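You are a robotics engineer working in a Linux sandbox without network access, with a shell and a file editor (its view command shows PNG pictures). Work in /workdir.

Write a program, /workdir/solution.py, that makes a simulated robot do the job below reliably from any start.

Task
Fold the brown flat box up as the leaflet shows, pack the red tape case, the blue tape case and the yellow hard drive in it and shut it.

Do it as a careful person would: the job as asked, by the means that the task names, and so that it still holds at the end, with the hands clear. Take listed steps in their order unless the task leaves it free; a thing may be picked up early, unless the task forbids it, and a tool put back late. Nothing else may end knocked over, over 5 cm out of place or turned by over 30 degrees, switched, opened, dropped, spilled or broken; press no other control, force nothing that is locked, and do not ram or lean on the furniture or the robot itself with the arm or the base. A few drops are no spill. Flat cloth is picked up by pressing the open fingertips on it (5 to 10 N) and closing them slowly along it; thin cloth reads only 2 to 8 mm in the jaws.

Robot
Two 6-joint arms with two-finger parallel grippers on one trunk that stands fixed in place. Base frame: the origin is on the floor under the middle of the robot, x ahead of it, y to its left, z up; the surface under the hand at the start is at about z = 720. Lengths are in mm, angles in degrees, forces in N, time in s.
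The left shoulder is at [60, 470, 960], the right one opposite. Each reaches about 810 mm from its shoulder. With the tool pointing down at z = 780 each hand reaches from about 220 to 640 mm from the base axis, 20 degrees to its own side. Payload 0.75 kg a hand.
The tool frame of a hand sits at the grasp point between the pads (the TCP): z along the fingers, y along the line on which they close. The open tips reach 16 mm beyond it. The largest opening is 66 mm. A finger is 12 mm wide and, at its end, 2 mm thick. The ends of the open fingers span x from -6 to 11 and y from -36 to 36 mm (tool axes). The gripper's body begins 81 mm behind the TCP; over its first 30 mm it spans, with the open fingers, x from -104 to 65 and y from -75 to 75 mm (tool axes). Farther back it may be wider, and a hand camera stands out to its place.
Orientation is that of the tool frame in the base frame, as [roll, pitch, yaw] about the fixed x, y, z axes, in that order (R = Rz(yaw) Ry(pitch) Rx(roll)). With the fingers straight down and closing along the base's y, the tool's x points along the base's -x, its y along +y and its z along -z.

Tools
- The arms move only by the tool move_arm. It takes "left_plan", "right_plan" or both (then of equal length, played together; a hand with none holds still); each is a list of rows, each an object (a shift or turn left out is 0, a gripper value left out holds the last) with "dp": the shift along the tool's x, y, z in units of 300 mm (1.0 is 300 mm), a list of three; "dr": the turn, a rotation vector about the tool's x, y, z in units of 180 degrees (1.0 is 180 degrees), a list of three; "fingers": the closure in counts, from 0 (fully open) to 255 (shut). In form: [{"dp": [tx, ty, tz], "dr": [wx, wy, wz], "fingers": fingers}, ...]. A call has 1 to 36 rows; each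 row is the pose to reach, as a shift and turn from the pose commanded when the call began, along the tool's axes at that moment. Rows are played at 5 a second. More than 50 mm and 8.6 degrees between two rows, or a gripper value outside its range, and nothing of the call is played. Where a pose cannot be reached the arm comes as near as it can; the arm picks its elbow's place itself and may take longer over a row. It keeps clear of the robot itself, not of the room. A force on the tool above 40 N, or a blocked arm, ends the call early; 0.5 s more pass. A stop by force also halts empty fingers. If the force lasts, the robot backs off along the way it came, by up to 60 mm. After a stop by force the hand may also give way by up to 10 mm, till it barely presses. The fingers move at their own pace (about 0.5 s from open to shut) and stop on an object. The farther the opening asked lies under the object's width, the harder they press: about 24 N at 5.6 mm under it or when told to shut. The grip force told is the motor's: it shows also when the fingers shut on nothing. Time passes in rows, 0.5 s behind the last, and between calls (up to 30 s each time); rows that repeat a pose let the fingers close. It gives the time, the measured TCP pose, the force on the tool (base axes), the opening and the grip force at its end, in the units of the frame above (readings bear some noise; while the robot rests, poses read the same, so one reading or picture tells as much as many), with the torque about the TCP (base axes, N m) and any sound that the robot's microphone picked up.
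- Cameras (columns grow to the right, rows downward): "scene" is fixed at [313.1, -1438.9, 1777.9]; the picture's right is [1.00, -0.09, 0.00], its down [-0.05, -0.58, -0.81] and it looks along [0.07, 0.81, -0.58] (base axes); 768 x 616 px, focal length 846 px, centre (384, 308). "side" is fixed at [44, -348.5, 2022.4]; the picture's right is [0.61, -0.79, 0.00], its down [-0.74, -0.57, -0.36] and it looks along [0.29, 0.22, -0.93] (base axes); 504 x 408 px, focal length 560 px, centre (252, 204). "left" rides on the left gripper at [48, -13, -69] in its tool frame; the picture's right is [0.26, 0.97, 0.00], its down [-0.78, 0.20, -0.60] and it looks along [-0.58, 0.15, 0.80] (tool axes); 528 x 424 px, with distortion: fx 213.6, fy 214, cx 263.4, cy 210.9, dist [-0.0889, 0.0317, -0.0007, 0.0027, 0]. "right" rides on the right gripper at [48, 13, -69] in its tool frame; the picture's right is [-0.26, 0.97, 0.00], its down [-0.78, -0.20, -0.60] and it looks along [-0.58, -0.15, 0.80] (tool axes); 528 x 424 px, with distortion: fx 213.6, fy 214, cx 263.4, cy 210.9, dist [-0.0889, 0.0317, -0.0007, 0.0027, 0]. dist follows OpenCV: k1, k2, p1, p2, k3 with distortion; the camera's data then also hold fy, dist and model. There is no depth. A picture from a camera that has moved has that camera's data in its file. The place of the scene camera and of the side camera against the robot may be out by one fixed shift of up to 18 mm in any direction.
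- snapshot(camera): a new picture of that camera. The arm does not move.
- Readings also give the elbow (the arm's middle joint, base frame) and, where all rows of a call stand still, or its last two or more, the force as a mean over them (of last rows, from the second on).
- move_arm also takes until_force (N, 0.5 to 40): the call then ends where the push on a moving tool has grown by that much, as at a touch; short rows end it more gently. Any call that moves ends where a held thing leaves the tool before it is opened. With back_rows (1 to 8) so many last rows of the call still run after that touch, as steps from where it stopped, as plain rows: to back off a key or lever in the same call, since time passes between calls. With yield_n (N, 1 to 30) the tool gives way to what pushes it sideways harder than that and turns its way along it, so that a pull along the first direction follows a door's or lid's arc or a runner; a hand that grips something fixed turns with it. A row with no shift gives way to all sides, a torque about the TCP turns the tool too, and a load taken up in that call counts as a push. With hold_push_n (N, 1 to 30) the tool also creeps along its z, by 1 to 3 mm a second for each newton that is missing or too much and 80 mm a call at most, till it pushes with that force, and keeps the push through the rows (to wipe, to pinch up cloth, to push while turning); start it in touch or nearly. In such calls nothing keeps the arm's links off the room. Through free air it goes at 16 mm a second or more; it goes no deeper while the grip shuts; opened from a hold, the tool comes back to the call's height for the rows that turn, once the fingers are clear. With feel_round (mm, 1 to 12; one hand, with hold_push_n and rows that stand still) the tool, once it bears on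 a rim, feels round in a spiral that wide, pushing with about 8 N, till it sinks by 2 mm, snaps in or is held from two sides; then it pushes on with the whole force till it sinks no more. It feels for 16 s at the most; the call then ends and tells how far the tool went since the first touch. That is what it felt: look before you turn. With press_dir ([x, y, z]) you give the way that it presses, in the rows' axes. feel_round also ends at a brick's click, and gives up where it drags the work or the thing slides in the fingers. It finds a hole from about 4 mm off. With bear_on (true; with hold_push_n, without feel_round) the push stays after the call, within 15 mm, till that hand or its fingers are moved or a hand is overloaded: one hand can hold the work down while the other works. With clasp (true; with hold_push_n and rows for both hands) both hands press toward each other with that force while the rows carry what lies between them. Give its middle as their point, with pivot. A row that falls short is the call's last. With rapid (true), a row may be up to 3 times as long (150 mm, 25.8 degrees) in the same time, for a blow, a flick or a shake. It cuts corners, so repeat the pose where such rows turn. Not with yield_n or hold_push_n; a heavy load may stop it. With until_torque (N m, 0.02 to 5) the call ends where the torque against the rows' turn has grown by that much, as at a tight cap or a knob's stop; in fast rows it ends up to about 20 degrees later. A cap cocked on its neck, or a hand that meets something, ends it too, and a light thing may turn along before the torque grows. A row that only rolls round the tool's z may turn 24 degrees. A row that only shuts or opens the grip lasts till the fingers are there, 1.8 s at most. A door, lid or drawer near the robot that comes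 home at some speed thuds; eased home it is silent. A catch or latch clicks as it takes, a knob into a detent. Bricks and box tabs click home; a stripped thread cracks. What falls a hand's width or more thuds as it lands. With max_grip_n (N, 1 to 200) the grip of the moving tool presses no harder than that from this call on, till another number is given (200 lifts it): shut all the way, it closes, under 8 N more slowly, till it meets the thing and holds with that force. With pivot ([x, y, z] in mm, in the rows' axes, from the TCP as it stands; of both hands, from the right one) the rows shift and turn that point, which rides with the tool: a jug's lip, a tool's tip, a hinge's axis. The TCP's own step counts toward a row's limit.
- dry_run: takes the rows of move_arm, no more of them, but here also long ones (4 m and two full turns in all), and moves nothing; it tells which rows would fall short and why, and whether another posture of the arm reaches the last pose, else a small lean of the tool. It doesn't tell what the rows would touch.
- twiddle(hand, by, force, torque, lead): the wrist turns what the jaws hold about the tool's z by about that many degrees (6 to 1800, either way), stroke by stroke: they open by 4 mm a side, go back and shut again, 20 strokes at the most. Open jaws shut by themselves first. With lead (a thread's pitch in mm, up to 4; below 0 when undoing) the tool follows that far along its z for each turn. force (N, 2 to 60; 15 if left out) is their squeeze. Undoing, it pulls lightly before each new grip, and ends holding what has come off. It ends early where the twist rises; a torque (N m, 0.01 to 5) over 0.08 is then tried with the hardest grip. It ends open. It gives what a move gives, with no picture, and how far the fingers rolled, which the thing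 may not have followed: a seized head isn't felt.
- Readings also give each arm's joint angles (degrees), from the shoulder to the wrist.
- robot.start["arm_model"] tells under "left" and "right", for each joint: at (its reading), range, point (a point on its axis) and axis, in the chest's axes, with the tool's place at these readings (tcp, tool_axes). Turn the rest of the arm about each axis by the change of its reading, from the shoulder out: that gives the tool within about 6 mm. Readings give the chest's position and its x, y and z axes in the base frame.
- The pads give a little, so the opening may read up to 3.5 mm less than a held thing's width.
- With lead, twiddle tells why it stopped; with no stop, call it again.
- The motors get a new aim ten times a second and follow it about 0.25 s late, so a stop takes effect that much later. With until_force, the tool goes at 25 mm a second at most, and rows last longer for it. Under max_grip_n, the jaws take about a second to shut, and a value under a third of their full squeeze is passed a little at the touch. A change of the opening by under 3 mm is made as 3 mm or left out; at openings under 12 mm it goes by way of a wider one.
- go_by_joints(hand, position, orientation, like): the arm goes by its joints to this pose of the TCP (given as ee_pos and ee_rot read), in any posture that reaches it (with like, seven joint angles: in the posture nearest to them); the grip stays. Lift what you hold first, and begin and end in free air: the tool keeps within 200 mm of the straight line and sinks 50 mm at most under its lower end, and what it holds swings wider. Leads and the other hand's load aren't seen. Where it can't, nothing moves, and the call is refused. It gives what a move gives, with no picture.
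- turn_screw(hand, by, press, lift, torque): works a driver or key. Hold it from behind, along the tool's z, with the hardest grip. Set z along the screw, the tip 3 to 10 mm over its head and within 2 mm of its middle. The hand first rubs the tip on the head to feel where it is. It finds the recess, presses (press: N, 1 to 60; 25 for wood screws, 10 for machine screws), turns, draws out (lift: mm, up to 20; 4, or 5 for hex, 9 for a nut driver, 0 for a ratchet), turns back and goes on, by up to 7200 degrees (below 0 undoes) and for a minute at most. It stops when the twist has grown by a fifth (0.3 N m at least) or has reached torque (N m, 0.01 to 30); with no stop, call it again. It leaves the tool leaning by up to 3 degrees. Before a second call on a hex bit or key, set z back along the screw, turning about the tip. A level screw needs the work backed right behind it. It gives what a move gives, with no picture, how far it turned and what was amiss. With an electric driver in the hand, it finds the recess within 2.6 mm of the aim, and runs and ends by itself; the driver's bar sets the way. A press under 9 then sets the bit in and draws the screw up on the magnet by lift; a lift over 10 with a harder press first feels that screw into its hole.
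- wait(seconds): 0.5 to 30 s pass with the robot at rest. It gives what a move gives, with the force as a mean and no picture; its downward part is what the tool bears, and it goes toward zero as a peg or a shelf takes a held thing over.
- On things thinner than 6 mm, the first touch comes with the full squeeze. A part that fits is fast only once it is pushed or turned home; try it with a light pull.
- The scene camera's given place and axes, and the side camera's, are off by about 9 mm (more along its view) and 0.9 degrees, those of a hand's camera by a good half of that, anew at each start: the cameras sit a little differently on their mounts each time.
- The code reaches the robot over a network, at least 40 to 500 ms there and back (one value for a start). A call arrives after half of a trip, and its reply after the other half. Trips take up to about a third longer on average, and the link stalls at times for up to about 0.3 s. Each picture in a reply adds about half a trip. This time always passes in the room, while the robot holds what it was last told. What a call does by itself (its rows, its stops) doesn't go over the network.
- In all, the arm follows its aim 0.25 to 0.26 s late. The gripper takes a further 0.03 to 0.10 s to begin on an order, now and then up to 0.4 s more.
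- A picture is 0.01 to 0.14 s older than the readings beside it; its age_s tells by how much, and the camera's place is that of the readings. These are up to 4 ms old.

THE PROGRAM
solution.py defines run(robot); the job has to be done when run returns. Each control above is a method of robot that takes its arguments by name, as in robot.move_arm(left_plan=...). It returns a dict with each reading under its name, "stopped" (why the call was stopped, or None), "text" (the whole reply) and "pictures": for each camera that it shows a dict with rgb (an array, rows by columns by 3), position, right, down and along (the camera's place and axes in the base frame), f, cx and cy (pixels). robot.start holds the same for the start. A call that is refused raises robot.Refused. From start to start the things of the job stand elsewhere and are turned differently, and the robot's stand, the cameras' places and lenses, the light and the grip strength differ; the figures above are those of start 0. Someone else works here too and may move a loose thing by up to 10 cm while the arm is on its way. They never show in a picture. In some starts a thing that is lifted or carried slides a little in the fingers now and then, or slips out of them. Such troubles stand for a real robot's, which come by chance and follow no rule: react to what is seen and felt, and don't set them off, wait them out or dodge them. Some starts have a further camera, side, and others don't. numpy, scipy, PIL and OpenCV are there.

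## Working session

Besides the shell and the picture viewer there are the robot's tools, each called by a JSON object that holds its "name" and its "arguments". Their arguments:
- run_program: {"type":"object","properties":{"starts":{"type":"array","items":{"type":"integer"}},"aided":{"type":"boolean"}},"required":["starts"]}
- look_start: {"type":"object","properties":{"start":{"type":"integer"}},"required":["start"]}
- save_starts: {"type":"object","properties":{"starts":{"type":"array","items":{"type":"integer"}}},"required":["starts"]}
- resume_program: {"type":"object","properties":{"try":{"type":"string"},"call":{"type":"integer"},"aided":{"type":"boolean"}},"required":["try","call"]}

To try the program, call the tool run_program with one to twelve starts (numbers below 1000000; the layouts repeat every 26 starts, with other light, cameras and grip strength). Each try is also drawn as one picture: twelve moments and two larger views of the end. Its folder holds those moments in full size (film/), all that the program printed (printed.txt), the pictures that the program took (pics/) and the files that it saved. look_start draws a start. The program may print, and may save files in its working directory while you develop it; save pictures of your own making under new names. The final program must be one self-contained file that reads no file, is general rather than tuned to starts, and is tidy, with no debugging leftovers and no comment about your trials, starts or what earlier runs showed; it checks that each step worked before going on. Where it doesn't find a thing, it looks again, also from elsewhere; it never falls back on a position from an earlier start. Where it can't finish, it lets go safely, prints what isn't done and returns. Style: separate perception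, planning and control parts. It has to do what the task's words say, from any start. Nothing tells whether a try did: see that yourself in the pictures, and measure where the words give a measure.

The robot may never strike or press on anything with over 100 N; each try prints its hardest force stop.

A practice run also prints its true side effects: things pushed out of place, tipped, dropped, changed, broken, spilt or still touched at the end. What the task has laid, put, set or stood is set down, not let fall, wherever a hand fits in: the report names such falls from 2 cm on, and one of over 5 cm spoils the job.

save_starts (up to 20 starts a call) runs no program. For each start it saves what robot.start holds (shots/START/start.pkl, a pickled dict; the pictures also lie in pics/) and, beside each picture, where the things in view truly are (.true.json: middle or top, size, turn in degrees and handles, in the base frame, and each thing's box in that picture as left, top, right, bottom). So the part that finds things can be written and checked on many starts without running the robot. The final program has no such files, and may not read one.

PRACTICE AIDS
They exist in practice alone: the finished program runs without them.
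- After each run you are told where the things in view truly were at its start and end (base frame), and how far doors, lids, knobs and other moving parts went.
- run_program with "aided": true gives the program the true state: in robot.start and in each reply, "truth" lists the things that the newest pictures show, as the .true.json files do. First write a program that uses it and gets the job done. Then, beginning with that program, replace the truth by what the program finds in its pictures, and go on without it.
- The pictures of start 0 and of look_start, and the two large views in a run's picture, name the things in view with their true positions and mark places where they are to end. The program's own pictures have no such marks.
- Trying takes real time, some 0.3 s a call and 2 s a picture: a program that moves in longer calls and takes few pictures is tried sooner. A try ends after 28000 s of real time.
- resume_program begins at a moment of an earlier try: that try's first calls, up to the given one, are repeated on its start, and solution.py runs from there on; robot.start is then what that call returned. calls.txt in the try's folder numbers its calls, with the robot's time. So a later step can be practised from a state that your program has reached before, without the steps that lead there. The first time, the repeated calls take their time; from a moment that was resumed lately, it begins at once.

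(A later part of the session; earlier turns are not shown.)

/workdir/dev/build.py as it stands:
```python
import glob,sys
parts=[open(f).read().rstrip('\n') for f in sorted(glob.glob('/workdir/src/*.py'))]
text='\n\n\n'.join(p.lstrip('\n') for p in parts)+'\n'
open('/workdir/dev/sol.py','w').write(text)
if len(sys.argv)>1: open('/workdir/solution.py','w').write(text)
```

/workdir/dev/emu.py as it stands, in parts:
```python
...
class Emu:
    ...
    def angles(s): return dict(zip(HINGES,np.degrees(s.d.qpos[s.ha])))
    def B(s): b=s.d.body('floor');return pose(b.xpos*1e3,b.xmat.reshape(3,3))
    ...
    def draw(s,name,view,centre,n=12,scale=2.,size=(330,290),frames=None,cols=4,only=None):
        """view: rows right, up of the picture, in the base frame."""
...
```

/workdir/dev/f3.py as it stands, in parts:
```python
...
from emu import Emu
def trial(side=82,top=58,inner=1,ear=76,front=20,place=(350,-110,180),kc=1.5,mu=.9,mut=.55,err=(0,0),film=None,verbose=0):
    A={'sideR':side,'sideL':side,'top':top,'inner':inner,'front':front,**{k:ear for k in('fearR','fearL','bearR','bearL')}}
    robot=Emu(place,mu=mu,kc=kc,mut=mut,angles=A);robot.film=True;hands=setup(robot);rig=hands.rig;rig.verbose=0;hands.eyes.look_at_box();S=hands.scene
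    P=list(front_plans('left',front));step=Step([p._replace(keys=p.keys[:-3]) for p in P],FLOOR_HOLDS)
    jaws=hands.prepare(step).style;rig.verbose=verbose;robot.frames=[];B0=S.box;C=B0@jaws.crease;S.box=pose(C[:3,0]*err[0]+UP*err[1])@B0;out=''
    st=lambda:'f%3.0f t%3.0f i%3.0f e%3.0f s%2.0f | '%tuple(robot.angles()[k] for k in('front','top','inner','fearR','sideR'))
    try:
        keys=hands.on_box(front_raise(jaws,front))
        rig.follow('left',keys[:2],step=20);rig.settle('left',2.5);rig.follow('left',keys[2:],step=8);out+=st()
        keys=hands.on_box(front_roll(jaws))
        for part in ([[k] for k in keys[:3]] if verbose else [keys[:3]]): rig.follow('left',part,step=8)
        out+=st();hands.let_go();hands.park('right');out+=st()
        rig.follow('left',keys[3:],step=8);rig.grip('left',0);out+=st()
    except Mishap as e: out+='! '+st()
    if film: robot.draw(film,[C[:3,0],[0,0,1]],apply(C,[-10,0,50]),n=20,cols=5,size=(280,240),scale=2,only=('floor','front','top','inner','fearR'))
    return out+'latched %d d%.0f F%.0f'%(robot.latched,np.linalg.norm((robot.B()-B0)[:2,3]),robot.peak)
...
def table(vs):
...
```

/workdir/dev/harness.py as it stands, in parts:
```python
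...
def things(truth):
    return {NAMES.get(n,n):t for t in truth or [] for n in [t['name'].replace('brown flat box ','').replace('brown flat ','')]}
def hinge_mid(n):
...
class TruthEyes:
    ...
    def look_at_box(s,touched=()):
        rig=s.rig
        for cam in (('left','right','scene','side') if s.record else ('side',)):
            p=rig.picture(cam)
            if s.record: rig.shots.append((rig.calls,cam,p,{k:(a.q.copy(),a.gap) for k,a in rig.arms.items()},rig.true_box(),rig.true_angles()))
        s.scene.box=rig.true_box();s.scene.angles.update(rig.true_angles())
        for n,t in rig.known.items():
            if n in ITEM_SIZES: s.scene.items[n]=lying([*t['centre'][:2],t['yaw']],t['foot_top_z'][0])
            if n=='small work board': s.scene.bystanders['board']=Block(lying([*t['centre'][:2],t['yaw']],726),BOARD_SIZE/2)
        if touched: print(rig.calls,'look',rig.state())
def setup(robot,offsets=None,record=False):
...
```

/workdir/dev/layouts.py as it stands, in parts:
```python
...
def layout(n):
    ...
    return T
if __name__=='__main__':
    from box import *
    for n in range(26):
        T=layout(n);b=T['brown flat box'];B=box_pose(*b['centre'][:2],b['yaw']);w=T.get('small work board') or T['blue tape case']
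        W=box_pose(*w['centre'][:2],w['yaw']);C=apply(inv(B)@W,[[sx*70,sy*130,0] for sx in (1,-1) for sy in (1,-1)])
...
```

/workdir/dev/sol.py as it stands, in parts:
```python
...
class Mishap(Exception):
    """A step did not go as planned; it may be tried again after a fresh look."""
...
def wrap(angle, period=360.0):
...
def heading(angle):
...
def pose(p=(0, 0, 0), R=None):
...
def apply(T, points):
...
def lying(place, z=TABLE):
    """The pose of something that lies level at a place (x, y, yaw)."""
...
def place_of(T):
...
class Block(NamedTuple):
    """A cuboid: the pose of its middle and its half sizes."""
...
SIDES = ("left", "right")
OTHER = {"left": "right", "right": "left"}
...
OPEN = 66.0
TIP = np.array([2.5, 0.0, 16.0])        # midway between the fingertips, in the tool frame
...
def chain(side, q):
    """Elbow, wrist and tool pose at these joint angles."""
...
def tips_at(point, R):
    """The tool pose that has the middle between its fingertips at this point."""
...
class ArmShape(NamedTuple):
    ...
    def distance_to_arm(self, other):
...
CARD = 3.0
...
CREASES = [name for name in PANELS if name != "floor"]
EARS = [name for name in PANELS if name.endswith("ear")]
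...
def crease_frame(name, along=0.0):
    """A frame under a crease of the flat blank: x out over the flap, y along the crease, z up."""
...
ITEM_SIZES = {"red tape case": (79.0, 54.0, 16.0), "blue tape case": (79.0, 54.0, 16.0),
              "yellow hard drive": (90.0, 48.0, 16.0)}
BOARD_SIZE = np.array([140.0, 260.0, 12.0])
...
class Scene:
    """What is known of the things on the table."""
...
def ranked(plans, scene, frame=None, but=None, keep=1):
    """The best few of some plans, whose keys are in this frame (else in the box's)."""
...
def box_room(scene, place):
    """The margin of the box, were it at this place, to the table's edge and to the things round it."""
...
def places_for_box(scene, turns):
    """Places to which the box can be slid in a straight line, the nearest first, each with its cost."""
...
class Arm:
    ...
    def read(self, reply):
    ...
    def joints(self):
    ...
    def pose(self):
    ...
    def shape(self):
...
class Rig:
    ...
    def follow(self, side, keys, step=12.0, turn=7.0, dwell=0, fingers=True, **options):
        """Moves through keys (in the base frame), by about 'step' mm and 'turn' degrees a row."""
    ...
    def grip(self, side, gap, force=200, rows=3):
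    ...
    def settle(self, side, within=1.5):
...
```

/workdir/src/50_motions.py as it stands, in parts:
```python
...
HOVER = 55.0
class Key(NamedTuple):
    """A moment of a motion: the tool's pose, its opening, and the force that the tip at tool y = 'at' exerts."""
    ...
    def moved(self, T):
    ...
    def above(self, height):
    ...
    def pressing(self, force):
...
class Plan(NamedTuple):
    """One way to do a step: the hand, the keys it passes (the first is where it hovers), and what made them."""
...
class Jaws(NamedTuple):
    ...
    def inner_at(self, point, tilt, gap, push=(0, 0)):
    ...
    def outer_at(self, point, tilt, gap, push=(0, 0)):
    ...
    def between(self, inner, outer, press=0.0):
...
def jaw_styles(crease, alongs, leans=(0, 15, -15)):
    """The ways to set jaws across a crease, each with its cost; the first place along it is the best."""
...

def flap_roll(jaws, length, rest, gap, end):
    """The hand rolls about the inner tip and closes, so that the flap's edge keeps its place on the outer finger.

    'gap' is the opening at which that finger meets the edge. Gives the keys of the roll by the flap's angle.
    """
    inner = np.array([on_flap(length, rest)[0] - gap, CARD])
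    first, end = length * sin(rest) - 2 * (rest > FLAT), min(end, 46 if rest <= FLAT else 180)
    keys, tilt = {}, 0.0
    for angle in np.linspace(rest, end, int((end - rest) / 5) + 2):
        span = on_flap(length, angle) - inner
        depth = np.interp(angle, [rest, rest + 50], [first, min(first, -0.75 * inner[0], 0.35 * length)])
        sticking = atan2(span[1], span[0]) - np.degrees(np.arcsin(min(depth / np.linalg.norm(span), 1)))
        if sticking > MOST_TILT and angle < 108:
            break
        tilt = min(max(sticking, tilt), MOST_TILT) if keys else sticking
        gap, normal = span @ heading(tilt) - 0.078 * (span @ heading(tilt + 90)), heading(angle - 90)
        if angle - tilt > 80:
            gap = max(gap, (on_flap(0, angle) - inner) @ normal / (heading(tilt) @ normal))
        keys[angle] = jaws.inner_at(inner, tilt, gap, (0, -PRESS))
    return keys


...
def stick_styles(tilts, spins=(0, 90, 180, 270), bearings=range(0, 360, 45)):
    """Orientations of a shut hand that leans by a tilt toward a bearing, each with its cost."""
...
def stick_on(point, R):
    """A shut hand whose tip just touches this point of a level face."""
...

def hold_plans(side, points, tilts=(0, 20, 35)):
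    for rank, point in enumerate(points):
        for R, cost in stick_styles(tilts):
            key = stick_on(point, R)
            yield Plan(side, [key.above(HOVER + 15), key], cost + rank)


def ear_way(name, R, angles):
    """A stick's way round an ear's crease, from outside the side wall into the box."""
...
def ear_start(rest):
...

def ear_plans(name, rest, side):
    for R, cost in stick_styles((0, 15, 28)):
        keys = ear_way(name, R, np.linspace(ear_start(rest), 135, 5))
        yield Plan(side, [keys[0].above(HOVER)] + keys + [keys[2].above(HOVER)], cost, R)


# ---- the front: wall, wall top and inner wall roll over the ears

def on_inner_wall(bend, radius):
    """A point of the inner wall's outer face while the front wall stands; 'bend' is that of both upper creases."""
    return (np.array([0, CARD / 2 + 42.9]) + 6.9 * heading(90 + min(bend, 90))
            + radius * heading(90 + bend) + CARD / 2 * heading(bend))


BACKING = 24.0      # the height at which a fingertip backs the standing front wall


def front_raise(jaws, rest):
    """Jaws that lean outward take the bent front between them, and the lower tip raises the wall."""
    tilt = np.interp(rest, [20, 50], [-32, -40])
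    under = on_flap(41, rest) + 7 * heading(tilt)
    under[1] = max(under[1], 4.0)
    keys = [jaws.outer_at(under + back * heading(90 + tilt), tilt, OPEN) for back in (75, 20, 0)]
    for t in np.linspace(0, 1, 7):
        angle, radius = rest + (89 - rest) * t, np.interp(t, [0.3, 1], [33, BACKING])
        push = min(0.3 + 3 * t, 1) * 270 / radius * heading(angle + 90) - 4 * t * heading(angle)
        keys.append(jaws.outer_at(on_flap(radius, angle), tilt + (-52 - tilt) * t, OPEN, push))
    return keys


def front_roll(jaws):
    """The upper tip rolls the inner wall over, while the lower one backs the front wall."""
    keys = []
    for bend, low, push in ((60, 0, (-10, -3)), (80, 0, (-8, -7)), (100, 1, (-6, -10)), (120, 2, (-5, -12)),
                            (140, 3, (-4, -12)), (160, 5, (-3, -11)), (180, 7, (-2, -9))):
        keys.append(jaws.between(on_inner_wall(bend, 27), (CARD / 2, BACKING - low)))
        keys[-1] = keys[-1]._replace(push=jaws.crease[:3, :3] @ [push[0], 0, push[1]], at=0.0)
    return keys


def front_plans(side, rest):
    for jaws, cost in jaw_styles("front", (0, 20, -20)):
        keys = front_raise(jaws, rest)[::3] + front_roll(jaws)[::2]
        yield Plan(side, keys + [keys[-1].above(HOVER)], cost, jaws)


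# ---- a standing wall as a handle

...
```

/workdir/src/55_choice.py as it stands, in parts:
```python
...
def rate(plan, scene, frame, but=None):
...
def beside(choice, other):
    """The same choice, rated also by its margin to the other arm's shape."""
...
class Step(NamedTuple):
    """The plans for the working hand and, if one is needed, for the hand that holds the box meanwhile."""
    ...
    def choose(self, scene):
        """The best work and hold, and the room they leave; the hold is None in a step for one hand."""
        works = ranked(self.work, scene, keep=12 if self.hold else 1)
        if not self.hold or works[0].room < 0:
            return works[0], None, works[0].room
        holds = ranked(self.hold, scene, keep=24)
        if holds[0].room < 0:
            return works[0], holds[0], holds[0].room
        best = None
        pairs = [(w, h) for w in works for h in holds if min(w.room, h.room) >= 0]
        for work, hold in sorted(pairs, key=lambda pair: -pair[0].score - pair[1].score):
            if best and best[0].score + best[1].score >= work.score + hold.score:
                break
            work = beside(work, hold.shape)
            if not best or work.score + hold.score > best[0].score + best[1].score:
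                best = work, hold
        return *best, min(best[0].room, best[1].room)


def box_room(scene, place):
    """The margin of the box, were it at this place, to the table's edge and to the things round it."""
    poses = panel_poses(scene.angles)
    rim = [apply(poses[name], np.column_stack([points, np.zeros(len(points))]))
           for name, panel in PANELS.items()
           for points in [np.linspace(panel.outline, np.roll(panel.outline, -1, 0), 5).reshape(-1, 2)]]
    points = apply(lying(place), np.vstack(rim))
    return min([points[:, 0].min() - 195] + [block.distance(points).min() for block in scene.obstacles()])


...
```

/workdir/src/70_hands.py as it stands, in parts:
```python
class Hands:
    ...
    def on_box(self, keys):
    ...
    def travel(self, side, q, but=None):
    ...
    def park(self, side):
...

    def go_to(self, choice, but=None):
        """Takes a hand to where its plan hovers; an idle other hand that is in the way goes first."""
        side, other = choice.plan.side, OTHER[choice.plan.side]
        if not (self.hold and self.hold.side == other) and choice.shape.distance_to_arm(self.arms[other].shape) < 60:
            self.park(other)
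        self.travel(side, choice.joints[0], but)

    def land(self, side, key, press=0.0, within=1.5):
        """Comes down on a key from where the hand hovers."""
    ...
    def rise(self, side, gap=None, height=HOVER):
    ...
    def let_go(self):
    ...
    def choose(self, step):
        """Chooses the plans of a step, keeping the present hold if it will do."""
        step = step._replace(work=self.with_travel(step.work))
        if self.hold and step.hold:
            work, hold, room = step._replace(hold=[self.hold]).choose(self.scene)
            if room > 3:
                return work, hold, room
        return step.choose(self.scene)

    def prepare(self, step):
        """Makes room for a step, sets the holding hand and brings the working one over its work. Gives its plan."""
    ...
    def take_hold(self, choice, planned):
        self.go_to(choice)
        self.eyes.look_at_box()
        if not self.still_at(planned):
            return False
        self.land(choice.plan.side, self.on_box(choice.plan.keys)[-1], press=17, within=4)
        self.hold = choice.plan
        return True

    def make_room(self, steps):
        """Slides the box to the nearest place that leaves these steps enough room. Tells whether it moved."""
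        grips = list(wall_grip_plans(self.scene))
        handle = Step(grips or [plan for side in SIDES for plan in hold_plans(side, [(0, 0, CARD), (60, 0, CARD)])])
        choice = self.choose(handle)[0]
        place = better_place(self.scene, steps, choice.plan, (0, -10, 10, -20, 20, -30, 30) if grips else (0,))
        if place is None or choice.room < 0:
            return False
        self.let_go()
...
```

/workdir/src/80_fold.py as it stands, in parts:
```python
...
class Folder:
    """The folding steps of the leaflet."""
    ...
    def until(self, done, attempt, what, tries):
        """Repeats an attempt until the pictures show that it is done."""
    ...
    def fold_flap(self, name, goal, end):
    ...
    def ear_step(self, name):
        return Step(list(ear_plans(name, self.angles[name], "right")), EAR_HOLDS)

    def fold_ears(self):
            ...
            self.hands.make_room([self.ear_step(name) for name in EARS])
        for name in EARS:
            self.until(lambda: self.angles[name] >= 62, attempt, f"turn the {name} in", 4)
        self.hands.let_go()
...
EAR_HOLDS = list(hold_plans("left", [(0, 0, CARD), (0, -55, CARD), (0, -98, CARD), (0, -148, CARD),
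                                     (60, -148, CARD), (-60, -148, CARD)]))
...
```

```bash
cd /workdir; sed -i 's|\* 270 / radius|* 350 / radius|; s|rest + (89 - rest) \* t|rest + (90 - rest) * t|' src/50_motions.py; python3 dev/build.py; cd dev; sed -i 's/def trial(side=82,top=58/def trial(side=87,top=62/' f3.py; python3 - <<'E' 2>&1 | tail -22
from f3 import *
table([dict(film='a'),dict(side=84),dict(side=81),dict(side=93),dict(top=48),dict(top=84),dict(top=84,side=84),dict(err=(3,0)),dict(err=(-3,0)),dict(err=(0,3)),dict(err=(0,-3)),dict(kc=1.9),dict(kc=1.1),dict(mu=.6),dict(mu=1.2),dict(mut=.35),dict(ear=62),dict(front=47),dict(front=14)])
E
```

```text
{film: a}                       f 91 t 61 i  1 e 94 s87 | f 91 t 92 i 10 e 90 s90 | f 91 t 91 i 11 e 90 s90 | f 89 t 91 i 91 e 90 s90 | latched 1 d4 F33
{side: 84}                      f 91 t 60 i  1 e 99 s84 | f 88 t 92 i 10 e 92 s90 | f 89 t 92 i  9 e 90 s90 | f 89 t 91 i 91 e 90 s90 | latched 1 d4 F32
{side: 81}                      f 92 t 58 i  1 e104 s81 | f 88 t 92 i  9 e 97 s91 | f 87 t 92 i 10 e 94 s91 | f 89 t 91 i 91 e 90 s90 | latched 1 d5 F35
{side: 93}                      f 91 t 62 i  1 e 90 s91 | f 85 t 93 i 10 e 89 s91 | f 86 t 93 i 10 e 89 s91 | f 89 t 91 i 91 e 90 s91 | latched 1 d5 F40
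{top: 48}                       f 91 t 48 i  1 e 93 s87 | f 91 t 87 i 11 e 90 s90 | f 91 t 87 i 11 e 90 s90 | f 89 t 91 i 91 e 90 s90 | latched 1 d5 F35
{top: 84}                       f 91 t 84 i  1 e 90 s90 | f 85 t 94 i 11 e 90 s90 | f 86 t 94 i 10 e 89 s90 | f 89 t 91 i 91 e 90 s90 | latched 1 d4 F32
{top: 84, side: 84}             f 91 t 81 i  1 e100 s88 | f 84 t 94 i 10 e 90 s90 | f 85 t 94 i 10 e 89 s90 | f 89 t 91 i 91 e 90 s90 | latched 1 d4 F33
{err: (3, 0)}                   f 90 t 62 i  1 e 92 s88 | f 82 t 93 i 10 e 89 s90 | f 83 t 93 i 10 e 89 s90 | f 89 t 91 i 91 e 90 s90 | latched 1 d3 F33
{err: (-3, 0)}                  f 91 t 61 i  1 e 94 s87 | f 91 t 91 i 12 e 93 s90 | f 91 t 91 i 12 e 90 s90 | f 89 t 91 i 91 e 90 s90 | latched 1 d6 F36
{err: (0, 3)}                   f 91 t 76 i  1 e 91 s89 | f 91 t 84 i  1 e 90 s90 | f 90 t 84 i  1 e 90 s90 | f 91 t 87 i  1 e 90 s90 | latched 0 d8 F36
{err: (0, -3)}                  f 90 t 62 i  1 e 91 s89 | f 86 t 92 i 11 e 90 s90 | f 86 t 93 i 11 e 89 s90 | f 90 t 91 i 91 e 90 s90 | latched 1 d6 F33
{kc: 1.9}                       f 83 t 62 i  1 e 89 s86 | f 81 t 93 i 10 e 89 s90 | f 82 t 93 i 10 e 89 s90 | f 89 t 91 i 91 e 90 s90 | latched 1 d6 F50
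{kc: 1.1}                       f 91 t 61 i  1 e 94 s88 | f 91 t 92 i 12 e 90 s90 | f 91 t 92 i 12 e 90 s90 | f 89 t 91 i 91 e 90 s90 | latched 1 d4 F35
{mu: 0.6}                       f 91 t 62 i  1 e 93 s88 | f 86 t 92 i 11 e 90 s90 | f 86 t 93 i 11 e 89 s90 | f 89 t 91 i 91 e 90 s90 | latched 1 d5 F31
{mu: 1.2}                       f 91 t 61 i  1 e 93 s88 | f 88 t 92 i 11 e 90 s90 | f 89 t 91 i 10 e 90 s90 | f 89 t 91 i 91 e 90 s90 | latched 1 d3 F34
{mut: 0.35}                     f 91 t 62 i  1 e 90 s89 | f 87 t 93 i 10 e 90 s90 | f 87 t 93 i  9 e 90 s90 | f 89 t 91 i 91 e 90 s90 | latched 1 d5 F32
{ear: 62}                       f 91 t 61 i  1 e 93 s88 | f 91 t 91 i 10 e 90 s90 | f 91 t 91 i 10 e 90 s90 | f 90 t 91 i 91 e 90 s90 | latched 1 d3 F33
{front: 47}                     f 91 t 61 i  1 e 93 s88 | f 87 t 92 i 11 e 90 s90 | f 88 t 92 i 10 e 90 s90 | f 89 t 91 i 91 e 90 s90 | latched 1 d4 F40
{front: 14}                     f 90 t 62 i  1 e 92 s88 | f 83 t 92 i 10 e 90 s90 | f 84 t 92 i 10 e 89 s90 | f 89 t 91 i 91 e 90 s90 | latched 1 d5 F33
```

View /workdir/viz/a.png

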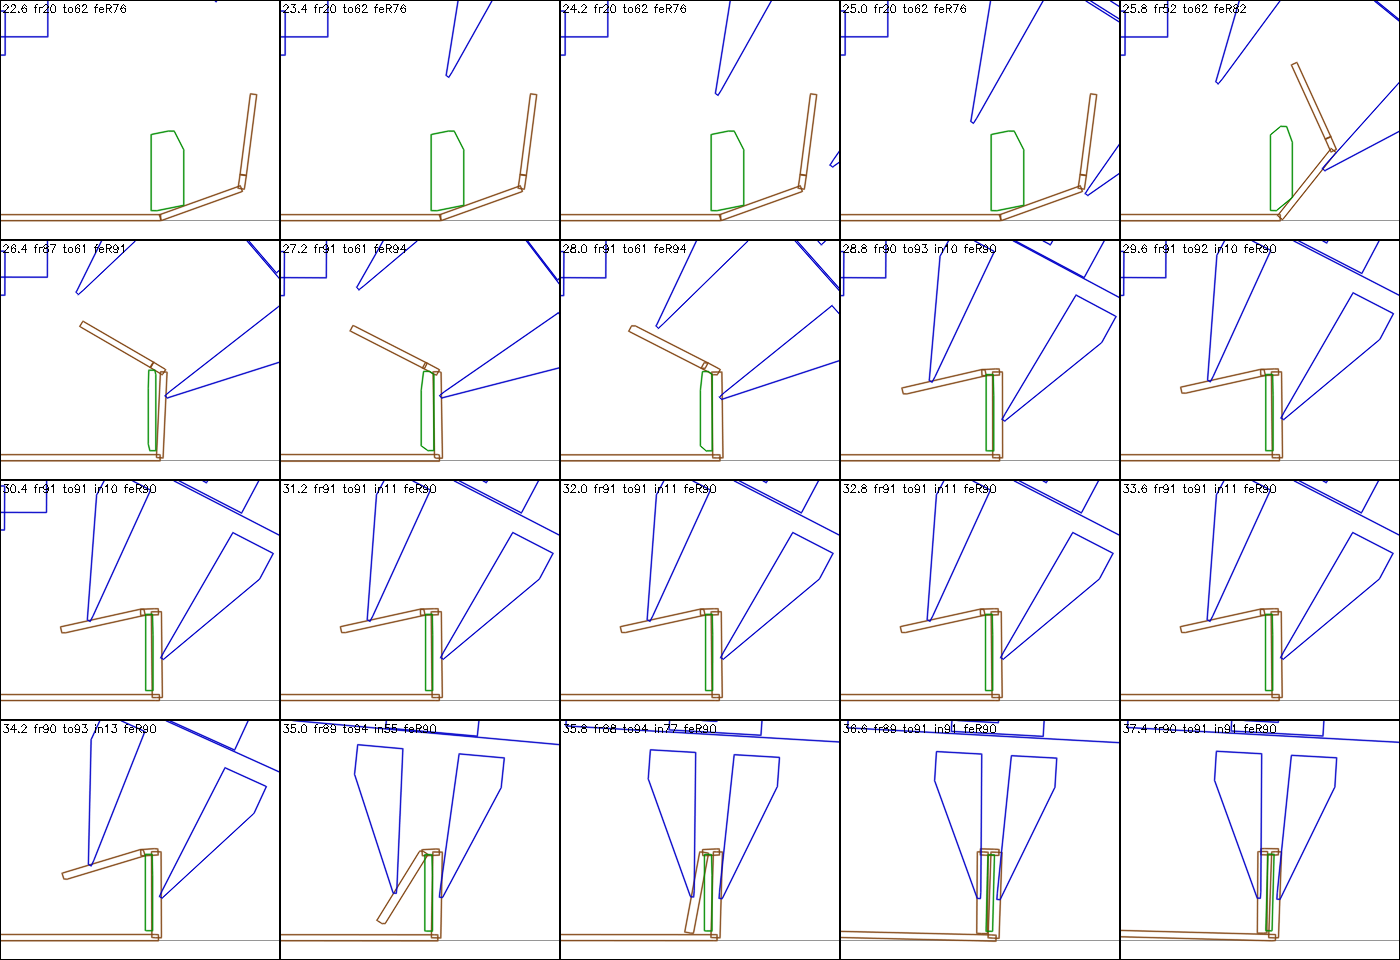

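```bash
cd /workdir; sed -i 's|under = on_flap(41, rest) + 7 \* heading(tilt)|under = on_flap(41, rest) + 9 * heading(tilt)|; s|under\[1\] = max(under\[1\], 4.0)|under[1] = max(under[1], 3.0)|' src/50_motions.py; python3 dev/build.py; cd dev; cat > m3.py <<'E'
from harness import *
from layouts import layout
def scene_of(n):
    T=layout(n);b=T['brown flat box'];S=Scene();S.box=lying([*b['centre'][:2],b['yaw']]);w=T.get('small work board') or T['blue tape case']
    S.bystanders['board']=Block(lying([*w['centre'][:2],w['yaw']],726),BOARD_SIZE/2)
    for k in ITEM_SIZES:
        if k in T: S.items[k]=lying([*T[k]['centre'][:2],T[k]['yaw']],732)
    return S
if __name__=='__main__':
  for n in range(26):
    S=scene_of(n);here=place_of(S.box);flat=box_room(S,here)
    S.angles.update({k:85. for k in CREASES if 'ear' in k or 'side' in k},front=20,top=60)
    P=list(front_plans('left',20));best=[]
    for turns in ((0,),(0,-10,10,-20,20,-30,30)):
      got='none'
      for place,cost in itertools.chain([(here,0)],places_for_box(S,turns)):
        c=ranked(P,replace(S,box=lying(place)))[0]
        if c.room>5: got='%s cost %.0f'%((place-here).round(),cost);break
      best.append(got)
    print(n,np.r_[here[:2],wrap(here[2]-180)].round(),'board',place_of(S.bystanders['board'].pose).round(),'room flat %.0f'%flat,best)
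E
time python3 m3.py
```

```text
0 [ 446. -185.   -1.] board [435. 192. 160.] room flat 64 ['[-80.  80.   0.] cost 5', '[-20.  80. -10.] cost 3']
1 [421. -96.  -6.] board [398. 281.  25.] room flat 55 ['[0. 0. 0.] cost 0', '[0. 0. 0.] cost 0']
2 [ 514. -208.    8.] board [498. 166. -40.] room flat 67 ['[-160.  100.    0.] cost 8', '[-100.  100.  -20.] cost 6']
3 [396. -86. -15.] board [498. 284.  68.] room flat 10 ['[0. 0. 0.] cost 0', '[0. 0. 0.] cost 0']
4 [ 410. -228.  -22.] board [301.  90.  11.] room flat 1 ['[ 80. 180.   0.] cost 8', '[ 80. 180.   0.] cost 8']
5 [ 481. -235.  -26.] board [ 405.  170. -158.] room flat 60 ['none', '[-140.  120.   30.] cost 8']
6 [ 449. -180.   -9.] board [ 384.  161. -129.] room flat 31 ['[-60.  60.   0.] cost 3', '[-60.  60.   0.] cost 3']
7 [438. -79.   5.] board [ 364.  223. -106.] room flat 25 ['[-20.   0.   0.] cost 1', '[-20.   0.   0.] cost 1']
8 [ 451. -119.    2.] board [ 402.  225. -114.] room flat 56 ['[-40.  40.   0.] cost 2', '[-20.  20. -10.] cost 2']
9 [410. -17.   9.] board [356. 306. 142.] room flat 18 ['[0. 0. 0.] cost 0', '[0. 0. 0.] cost 0']
10 [ 404. -102.  -14.] board [ 366.  239. -114.] room flat 21 ['[0. 0. 0.] cost 0', '[0. 0. 0.] cost 0']
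11 [ 420. -126.  -25.] board [358. 161.  72.] room flat 2 ['[ 0. 20.  0.] cost 1', '[ 0. 20.  0.] cost 1']
12 [ 440. -154.   -4.] board [315. 155. 149.] room flat 25 ['[ 0. 60.  0.] cost 2', '[ 0. 60.  0.] cost 2']
13 [ 444. -167.    8.] board [557. 186. 100.] room flat 90 ['[-40.  80.   0.] cost 4', '[-20.  60. -20.] cost 3']
14 [ 405. -250.  -30.] board [ 384.   89. -118.] room flat -27 ['none', '[-80. 120.  30.] cost 7']
15 [ 462. -174.    9.] board [418. 149. 176.] room flat 14 ['none', 'none']
16 [397. -71.  -7.] board [464. 240. 113.] room flat 21 ['[0. 0. 0.] cost 0', '[0. 0. 0.] cost 0']
17 [400. -77.   2.] board [521. 272.  28.] room flat 43 ['[0. 0. 0.] cost 0', '[0. 0. 0.] cost 0']
18 [ 491. -222.  -16.] board [435. 157.  35.] room flat 46 ['none', '[-120.  120.   10.] cost 7']
19 [ 489. -257.   11.] board [510.  73. -92.] room flat 76 ['none', 'none']
20 [404. -31.   1.] board [ 374.  319. -177.] room flat 49 ['[0. 0. 0.] cost 0', '[0. 0. 0.] cost 0']
21 [ 463. -100.    4.] board [497. 214.  11.] room flat 7 ['[-20.  40.   0.] cost 2', '[  0.  20. -10.] cost 1']
22 [ 468. -128.    7.] board [428. 230.  24.] room flat 48 ['[-40.  60.   0.] cost 3', '[-20.  40. -10.] cost 2']
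23 [ 413. -169.  -13.] board [362. 172. 178.] room flat 27 ['none', 'none']
24 [ 390. -127.  -29.] board [ 347.  173. -109.] room flat -39 ['[ 0. 20.  0.] cost 1', '[ 0. 20.  0.] cost 1']
25 [ 446. -188.  -21.] board [367. 132. -91.] room flat 40 ['none', '[-60.  60.  10.] cost 4']
real	0m25.600s
user	0m25.721s
sys	0m0.052s
```

```bash
cd /workdir; sed -i 's|jaw_styles("front", (0, 20, -20)):|jaw_styles("front", (0,), (0, 12, -12, 24, -24, 34, -34)):|' src/50_motions.py; python3 dev/build.py; cd dev; time python3 m3.py | cut -c1-200 | sed 's/board.*room flat//' 
```

```text
0 [ 446. -185.   -1.]  64 ['[-100.   80.    0.] cost 5', '[-40.  80.  10.] cost 4']
1 [421. -96.  -6.]  55 ['[-20.   0.   0.] cost 1', '[-20.   0.   0.] cost 1']
2 [ 514. -208.    8.]  67 ['[-100.  100.    0.] cost 6', '[-100.  100.    0.] cost 6']
3 [396. -86. -15.]  10 ['[0. 0. 0.] cost 0', '[0. 0. 0.] cost 0']
4 [ 410. -228.  -22.]  1 ['[100. 160.   0.] cost 8', '[ 60. 140. -10.] cost 6']
5 [ 481. -235.  -26.]  60 ['none', '[-80. 120.  30.] cost 7']
6 [ 449. -180.   -9.]  31 ['[-60.  80.   0.] cost 4', '[-60.  80.   0.] cost 4']
7 [438. -79.   5.]  25 ['[-20. -20.   0.] cost 1', '[ 0.  0. 10.] cost 1']
8 [ 451. -119.    2.]  56 ['[-60.   0.   0.] cost 2', '[ 0. 40. 10.] cost 2']
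9 [410. -17.   9.]  18 ['[0. 0. 0.] cost 0', '[0. 0. 0.] cost 0']
10 [ 404. -102.  -14.]  21 ['[ 0. 20.  0.] cost 1', '[ 0. 20.  0.] cost 1']
11 [ 420. -126.  -25.]  2 ['[ 0. 20.  0.] cost 1', '[ 0. 20.  0.] cost 1']
12 [ 440. -154.   -4.]  25 ['[ 20. 100.   0.] cost 4', '[  0.  60. -20.] cost 3']
13 [ 444. -167.    8.]  90 ['[-40.  60.   0.] cost 3', '[-40.  60.   0.] cost 3']
14 [ 405. -250.  -30.]  -27 ['[ 80. 200.   0.] cost 9', '[-60. 120.  20.] cost 6']
15 [ 462. -174.    9.]  14 ['none', 'none']
16 [397. -71.  -7.]  21 ['[0. 0. 0.] cost 0', '[0. 0. 0.] cost 0']
17 [400. -77.   2.]  43 ['[-20.   0.   0.] cost 1', '[-20.   0.   0.] cost 1']
18 [ 491. -222.  -16.]  46 ['none', '[-100.  100.   20.] cost 6']
19 [ 489. -257.   11.]  76 ['none', 'none']
20 [404. -31.   1.]  49 ['[0. 0. 0.] cost 0', '[0. 0. 0.] cost 0']
21 [ 463. -100.    4.]  7 ['[ 0. 40.  0.] cost 2', '[-20.  20.  10.] cost 2']
22 [ 468. -128.    7.]  48 ['[-20.  40.   0.] cost 2', '[-20.  40.   0.] cost 2']
23 [ 413. -169.  -13.]  27 ['none', 'none']
24 [ 390. -127.  -29.]  -39 ['[0. 0. 0.] cost 0', '[0. 0. 0.] cost 0']
25 [ 446. -188.  -21.]  40 ['[-20.  80.   0.] cost 3', '[-20.  80.   0.] cost 3']
real	0m21.600s
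user	0m21.741s
sys	0m0.036s
```

```bash
cd /workdir
python3 - <<'E'
def sub(f,a,b):
    s=open(f).read();assert s.count(a)==1,(f,a,s.count(a));open(f,'w').write(s.replace(a,b))
f='src/50_motions.py'
s=open(f).read()
a=s.index('def front_roll(jaws)');b=s.index('# ---- a standing wall as a handle')
s=s[:a]+'''ROLL_PUSHES = {60: (-10, -3), 80: (-8, -7), 100: (-6, -10), 120: (-5, -12), 140: (-4, -12), 160: (-3, -11), 180: (-2, -9)}


def front_roll(jaws, first, last, upright=False):
    """The inner tip rolls the inner wall over, while the outer one backs the front wall."""
    keys = []
    for bend in range(first, last + 1, 20):
        inner = on_inner_wall(bend, 27)
        outer = (CARD / 2, inner[1] if upright else np.interp(bend, [80, 140, 180], [BACKING, BACKING - 3, BACKING - 7]))
        push = np.multiply(ROLL_PUSHES[bend], (not upright, 1))
        keys.append(jaws.between(inner, outer)._replace(push=jaws.crease[:3, :3] @ [push[0], 0, push[1]], at=0.0))
    return keys


FRONT_LEANS = (0, 12, -12, 24, -24)


def front_plans(rest, last):
    """The left hand raises the front and rolls it up to a bend."""
    for jaws, cost in jaw_styles("front", (0,), FRONT_LEANS):
        keys = front_raise(jaws, rest)[::3] + front_roll(jaws, 60, last)[::2]
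        yield Plan("left", keys + [keys[-1].above(HOVER)] * (last == 180), cost, jaws)


def front_takeover(jaws):
    """Upright jaws come down astride the half rolled front, and finish it."""
    keys = front_roll(jaws, 120, 180, upright=True)
    return [jaws.outer_at((7, 41), 0, keys[0].gap + 6)] + keys


def takeover_plans():
    for jaws, cost in jaw_styles("front", (-60, 60, -75, 75), FRONT_LEANS):
        keys = front_takeover(jaws)
        yield Plan("right", [keys[0].above(HOVER), keys[0], keys[-1]], cost, jaws)


# ---- the back wall and the lid

def lid_lift(jaws, tuck):
    """Jaws that hold the tuck flap carry the lid up round the back wall's crease."""
    keys = []
    for angle in np.linspace(0, 91, 8):
        tilt = tuck - 90 + (38 + 90 - tuck) * angle / 91
        edge = np.array([0, CARD / 2]) + 186 * heading(angle)
        keys.append(jaws.inner_at(edge + 16 * heading(tilt + 90) - 1.5 * heading(tilt), tilt, CARD))
    return keys


def lid_lift_plans(tuck):
    for jaws, cost in jaw_styles("back", (0, 30, -30)):
        keys = [key._replace(gap=30.0) for key in lid_lift(jaws, tuck)]
        yield Plan("right", [keys[0].above(HOVER), *keys[::3], keys[-1], backed_off(keys[-1], 35)], cost, jaws)


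def backed_off(key, distance):
    return Key(key.pose @ pose([0, 0, -distance]), key.gap)


def on_lid(turn, radius):
    """A point of the lid's outer face; 'turn' is the bend of the back wall's crease and the lid's together."""
    return (np.array([0, CARD / 2]) + 43.1 * heading(min(turn, 90)) + radius * heading(turn)
            + CARD / 2 * heading(turn - 90))


def lid_sweep(R, turns):
    """A stick's way behind the lid, over it and down on it."""
    frame, points = crease_frame("back"), [on_lid(turn, 105) for turn in turns]
    return [stick_on(apply(frame, [out, 0, up]), R) for out, up in points]


def lid_sweep_plans(rest):
    for R, cost in stick_styles((40, 30), bearings=(90, 60, 120, 30)):
        keys = lid_sweep(R, np.linspace(rest - 22, 180, 6))
        yield Plan("right", [backed_off(keys[0], 110), *keys, keys[-1].above(HOVER)], 4 - cost, R)


def stop_plans():
    """A stick that stands before the front wall, so that the box cannot slide away."""
    for R, cost in stick_styles((35, 45), bearings=(-90, -60, -120, -30)):
        key = Key(tips_at([0, -79.5 - 6 * abs(R[1, 0]), 24], R), 0.0)
        yield Plan("left", [key.above(HOVER), key], cost - 3.5)


'''+s[b:]
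sub_='''def ear_plans(name, rest, side):
    for R, cost in stick_styles((0, 15, 28)):
        keys = ear_way(name, R, np.linspace(ear_start(rest), 135, 5))
        yield Plan(side, [keys[0].above(HOVER)] + keys + [keys[2].above(HOVER)], cost, R)'''
assert sub_ in s
s=s.replace(sub_,'''def ear_plans(name, rest):
    for R, cost in stick_styles((0, 15, 28)):
        keys = ear_way(name, R, np.linspace(ear_start(rest), 135, 5))
        yield from (Plan(side, [keys[0].above(HOVER)] + keys + [keys[2].above(HOVER)], cost, R) for side in SIDES)''')
s=s.replace('''def hold_plans(side, points, tilts=(0, 20, 35)):
    for rank, point in enumerate(points):
        for R, cost in stick_styles(tilts):
            key = stick_on(point, R)
            yield Plan(side, [key.above(HOVER + 15), key], cost + rank)''','''def hold_plans(places, sides=SIDES):
    """A stick on the box's floor; the first place is the best."""
    for rank, place in enumerate(places):
        for R, cost in stick_styles((0, 20, 35)):
            key = stick_on([*place, CARD], R)
            yield from (Plan(side, [key.above(HOVER + 15), key], cost + rank) for side in sides)''')
open(f,'w').write(s)
f='src/55_choice.py'
s=open(f).read()
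a=s.index('        works = ranked(self.work, scene, keep=12');b=s.index('def box_room')
s=s[:a]+'''        if not self.hold:
            work = ranked(self.work, scene)[0]
            return work, None, work.room
        pairs, of = [], lambda plans, side: [plan for plan in plans if plan.side == side]
        for side in SIDES:
            works, holds = of(self.work, side), of(self.hold, OTHER[side])
            if works and holds:
                works = ranked(works, scene, keep=12)
                pairs += itertools.product(works, ranked(holds, scene, keep=24 if works[0].room >= 0 else 1))
        best = None
        for work, hold in sorted(pairs, key=lambda pair: -pair[0].score - pair[1].score):
            if best and best[0].score + best[1].score >= work.score + hold.score:
                break
            if min(work.room, hold.room) >= 0:
                work = beside(work, hold.shape)
            if not best or work.score + hold.score > best[0].score + best[1].score:
                best = work, hold
        return *best, min(best[0].room, best[1].room)


'''+s[b:]
open(f,'w').write(s)
f='src/70_hands.py'
sub(f,'[plan for side in SIDES for plan in hold_plans(side, [(0, 0, CARD), (60, 0, CARD)])]','list(hold_plans([(0, 0), (60, 0)]))')
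sub(f,'        if self.hold and step.hold:\n','        if any(plan is self.hold for plan in step.hold):\n')
sub(f,'press=17, within=4)','press=choice.plan.style or 0, within=4)')
sub('src/50_motions.py','[key.above(HOVER + 15), key], cost + rank) for','[key.above(HOVER + 15), key], cost + rank, HOLD) for')
sub('src/50_motions.py','def hold_plans(','HOLD = 13.0\n\n\ndef hold_plans(')
f='src/80_fold.py'
s=open(f).read()
s=s.replace('Step(list(ear_plans(name, self.angles[name], "right")), EAR_HOLDS)','Step(list(ear_plans(name, self.angles[name])), HOLDS)')
s=s.replace('''        for name in EARS:
            self.until(''','''        for name in sorted(EARS, key=lambda name: "front" in name):
            self.until(''')
a=s.index('    # ---- the front')
s=s[:a]+'''    # ---- the front

    def front_locked(self):
        return self.angles["front"] > 80 and self.scene.bend("inner") > 165

    def close_front(self):
        def attempt():
            self.fold_flap("inner", 50, 125)
            self.fold_flap("front", 14, 60)
            rest = self.angles["front"]
            step, alone = Step(list(front_plans(rest, 100)), MIDDLE_HOLDS), Step(list(front_plans(rest, 180)))
            if min(step.choose(self.scene)[2], alone.choose(self.scene)[2]) < 5:
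                self.hands.make_room([step, alone]) or self.hands.make_room([step, Step(list(takeover_plans()))])
            self.roll_front(self.hands.prepare(step).style, rest)
            self.eyes.look_at_box(touched=["front", "top", "inner"])

        self.until(self.front_locked, attempt, "lock the front wall", 5)

    def roll_front(self, jaws, rest):
        hands, rig, side = self.hands, self.rig, "left"
        keys = hands.on_box(front_raise(jaws, rest))
        rig.grip(side, OPEN, rows=1)
        rig.follow(side, keys[:2], step=20)
        rig.settle(side, 2.0)
        rig.follow(side, keys[2:] + hands.on_box(front_roll(jaws, 60, 100)), step=8)
        self.angles.update(front=90.0, top=90.0, inner=10.0)
        hands.let_go()
        keys = front_roll(jaws, 100, 180)
        alone = rate(Plan(side, keys + [keys[-1].above(HOVER)]), self.scene, self.scene.box)
        if alone.room > 2:
            hands.clear_of(alone)
        else:
            left, side = rig.arms["left"].shape, "right"
            choices = [beside(choice, left) for choice in ranked(takeover_plans(), self.scene, keep=40) if choice.room >= 0]
            choice = max(choices, key=lambda choice: choice.score, default=None)
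            if not choice or choice.room < 0:
                raise Mishap("no hand can finish the front")
            hands.travel(side, choice.joints[0])
            keys = front_takeover(choice.plan.style)
            hands.land(side, keys[0].moved(self.scene.box), within=2.5)
        rig.follow(side, hands.on_box(keys[1:] + [keys[-1]._replace(gap=0.0)]), step=8, dwell=3)
        self.angles.update(inner=90.0)
        if side == "right":
            hands.rise("left", OPEN)
        rig.grip(side, 30, rows=2)
        hands.rise(side, 30)

    # ---- the back wall and the lid

    def raise_lid(self):
        def attempt():
            tuck = self.angles["tuck"]
            jaws = self.hands.prepare(Step(list(lid_lift_plans(tuck)), HOLDS)).style
            keys = self.hands.on_box(lid_lift(jaws, tuck))
            self.hands.land("right", keys[0]._replace(gap=30.0), within=3)
            self.rig.grip("right", 0)
            self.rig.follow("right", keys[1:], step=20, fingers=False, dwell=10)
            self.rig.follow("right", keys[-2:3:-1], step=20, fingers=False)
            self.rig.grip("right", 40, rows=2)
            self.rig.follow("right", [backed_off(keys[4], 45)], step=20, fingers=False)
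            self.angles["back"] = 47.0
            self.eyes.look_at_box(touched=["back", "lid"])

        self.until(lambda: self.angles["back"] > 25, attempt, "raise the back wall", 3)
        self.hands.let_go()

    def shut(self):
        rest = self.angles["back"] + self.angles["lid"]
        plan = self.hands.prepare(Step(list(lid_sweep_plans(rest)), list(stop_plans())))
        keys = self.hands.on_box(lid_sweep(plan.style, np.linspace(rest - 22, 180, 18)))
        self.rig.grip("right", 0, rows=1)
        self.rig.follow("right", [backed_off(keys[0], 110), keys[0]], step=20)
        if self.rig.verbose:
            for key in keys[1:]:
                self.rig.follow("right", [key], step=15)
        self.rig.follow("right", keys[1:] * (not self.rig.verbose) + [keys[-1].pressing(10)], step=15, dwell=10)
        self.hands.rise("right")
        self.hands.let_go()
        self.eyes.look_at_box(touched=["back", "lid"])


HOLDS = list(hold_plans([(0, 0), (0, -45), (0, 45), (45, 0), (-45, 0)]))
MIDDLE_HOLDS = [plan for plan in HOLDS if abs(apply(plan.keys[-1].pose, TIP) - (0, 25, 0))[:2].max() < 30]
'''
open(f,'w').write(s)
f='src/70_hands.py'
sub(f,'''    def go_to(self, choice, but=None):
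        """Takes a hand to where its plan hovers; an idle other hand that is in the way goes first."""
        side, other = choice.plan.side, OTHER[choice.plan.side]
        if not (self.hold and self.hold.side == other) and choice.shape.distance_to_arm(self.arms[other].shape) < 60:
            self.park(other)
        self.travel(side, choice.joints[0], but)''','''    def clear_of(self, choice):
        """Parks the other hand if it is idle and in the way of a plan."""
        other = OTHER[choice.plan.side]
        if not (self.hold and self.hold.side == other) and choice.shape.distance_to_arm(self.arms[other].shape) < 60:
            self.park(other)

    def go_to(self, choice, but=None):
        """Takes a hand to where its plan hovers."""
        self.clear_of(choice)
        self.travel(choice.plan.side, choice.joints[0], but)''')
sub('src/50_motions.py','''def flap_roll(jaws, length, rest, gap, end):''','''def flap_roll(jaws, length, rest, gap, end):''')
E
python3 dev/build.py; cd dev; cat > f1.py <<'E'
from harness import *
from emu import Emu
t0=time.time()
place=eval(sys.argv[1]) if len(sys.argv)>1 else (400,-77,-178)
robot=Emu(place);robot.film=True;hands=setup(robot);F=Folder(hands);hands.eyes.look_at_box();hands.rig.verbose=0
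hands.scene.bystanders['board']=Block(lying([521,272,28],726),BOARD_SIZE/2)
def T(s): print('==',s,'%.0f s real %.0f'%(robot.d.time,time.time()-t0),flush=True)
F.fold_flap('right side',83,158);F.fold_flap('left side',83,158);T('sides')
F.fold_ears();T('ears')
F.close_front();T('front')
F.fold_flap('right wing',74,142);F.fold_flap('left wing',74,142);F.fold_flap('tuck',94,172);T('flaps')
robot.frames=[];F.raise_lid();T('lid');C=robot.B()@crease_frame('back');robot.draw('a',[C[:3,0],[0,0,1]],apply(C,[20,0,130]),n=12,scale=.8,only=('floor','back','lid','tuck','front','wingR'))
robot.frames=[];F.shut();T('shut');C=robot.B()@crease_frame('back');robot.draw('b',[C[:3,0],[0,0,1]],apply(C,[0,0,130]),n=16,scale=.8,only=('floor','back','lid','tuck','front','wingR'))
E
timeout 550 python3 f1.py 2>&1 | cut -c1-200 | tail -60
```

```text
11 look box [406, -71] -176.4 rs=20
19 look box [404, -70] -176.5 rs=46
38 look box [383, -106] -175.2 rs=81
48 look box [380, -106] -175.1 
58 look box [378, -106] -174.9 
68 look box [375, -107] -174.7 
78 look box [373, -107] -174.6 
88 look box [370, -108] -174.4 
98 look box [367, -108] -174.2 
Traceback (most recent call last):
  File "/workdir/dev/f1.py", line 8, in <module>
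    F.fold_flap('right side',83,158);F.fold_flap('left side',83,158);T('sides')
    ~~~~~~~~~~~^^^^^^^^^^^^^^^^^^^^^
  File "/workdir/dev/sol.py", line 1205, in fold_flap
    self.until(lambda: self.scene.bend(name) >= goal, attempt, f"fold the {name} up", 9)
    ~~~~~~~~~~^^^^^^^^^^^^^^^^^^^^^^^^^^^^^^^^^^^^^^^^^^^^^^^^^^^^^^^^^^^^^^^^^^^^^^^^^^
  File "/workdir/dev/sol.py", line 1195, in until
    raise Stuck(f"could not {what}")
sol.Stuck: could not fold the right side up
```

```bash
cd /workdir/dev; sed -i "s/side',83,158/side',79,158/g" f1.py; timeout 550 python3 f1.py 2>&1 | cut -c1-200 | tail -60
```

```text
11 look box [406, -71] -176.4 rs=20
19 look box [404, -70] -176.5 rs=46
38 look box [383, -106] -175.2 rs=81
48 look box [377, -107] -175.7 ls=20
56 look box [364, -109] -176.1 ls=35
64 look box [366, -109] -176.1 ls=57
73 look box [370, -110] -176.4 ls=81
== sides 122 s real 13
turn the right back ear in: the right arm was stopped: force limit in row 8
turn the right back ear in: the right arm was stopped: force limit in row 8
turn the right back ear in: the right arm was stopped: force limit in row 8
turn the right back ear in: the right arm was stopped: force limit in row 9
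Traceback (most recent call last):
  File "/workdir/dev/f1.py", line 9, in <module>
    F.fold_ears();T('ears')
    ~~~~~~~~~~~^^
  File "/workdir/dev/sol.py", line 1263, in fold_ears
    self.until(lambda: self.angles[name] >= 62, attempt, f"turn the {name} in", 4)
    ~~~~~~~~~~^^^^^^^^^^^^^^^^^^^^^^^^^^^^^^^^^^^^^^^^^^^^^^^^^^^^^^^^^^^^^^^^^^^^
  File "/workdir/dev/sol.py", line 1195, in until
    raise Stuck(f"could not {what}")
sol.Stuck: could not turn the right back ear in
```

```bash
cd /workdir/dev; cat > f4.py <<'E'
from harness import *
from emu import Emu
robot=Emu((370,-110,-176.4),angles=dict(sideR=81,sideL=81,**{k:-8 for k in('fearR','fearL','bearR','bearL')}));robot.film=True;hands=setup(robot);F=Folder(hands);hands.eyes.look_at_box();hands.rig.verbose=100
F.until=lambda d,a,*r:a()
try: F.fold_ears()
except Mishap as e: print(e)
B=robot.B();robot.draw('a',[B[:3,0],B[:3,1]],apply(B,[50,30,0]),n=8,scale=1,frames=robot.frames[-16:])
for c in robot.d.contact:
    n=[robot.m.geom(g).name or robot.m.body(robot.m.geom_bodyid[g]).name for g in(c.geom1,c.geom2)]
    if any(x.startswith(('left','right')) for x in n): print(n)
E
python3 f4.py | tail -20
```

```text
4 r2 tip [-105 35 80] miss [0 -0 -0] F [0 0 0] gap 25 | box [370, -109] -176.4 rs=81 rfe=-8 rbe=-8 ls=81 lfe=-8 lbe=-8
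5 r4 tip [-105 35 33] miss [0 -0 0] F [0 0 0] gap 25 | box [370, -109] -176.4 
6 r2 tip [-105 35 25] miss [0 0 0] F [0 0 0] gap 25 | box [370, -109] -176.4 
7 r3 tip [-104 35 25] miss [1 -3 0] F [-2 -4 11] gap 2 | box [369, -107] -176.2 
8 r4 tip [-105 35 25] miss [0 -0 -0] F [0 -0 -0] gap 2 | box [389, -129] 173.7 
9 r2 tip [-106 35 25] miss [0 -0 0] F [0 0 0] gap 25 | box [389, -129] 173.7 
10 r7 tip [-105 35 80] miss [0 -1 0] F [0 0 0] gap 25 | box [389, -129] 173.7 
15 l2 tip [0 -45 76] miss [0 0 -0] F [0 0 0] gap -2 | box [389, -129] 173.7 
16 l4 tip [0 -45 14] miss [0 0 0] F [0 0 0] gap -2 | box [389, -129] 173.7 
17 l4 tip [1 -46 6] miss [1 -1 -0] F [2 -3 24] gap -2 | box [389, -129] 173.6 
20 r1 tip [134 98 77] miss [-0 0 0] F [0 0 0] gap -2 | box [389, -129] 173.6 
21 r4 tip [134 98 22] miss [-0 0 0] F [0 0 0] gap -2 | box [389, -129] 173.6 
22 r16 tip [88 112 20] miss [12 68 -2] F [9 2 23] gap -2 | box [392, -129] 174.3 tilt1 ba=-8 li=6 rs=129 rbe=13
the right arm was stopped: force limit in row 8
['floor', 'leftf1']
['floor', 'leftf-1']
['bearR', 'rightf1']
['bearR', 'rightf-1']
```

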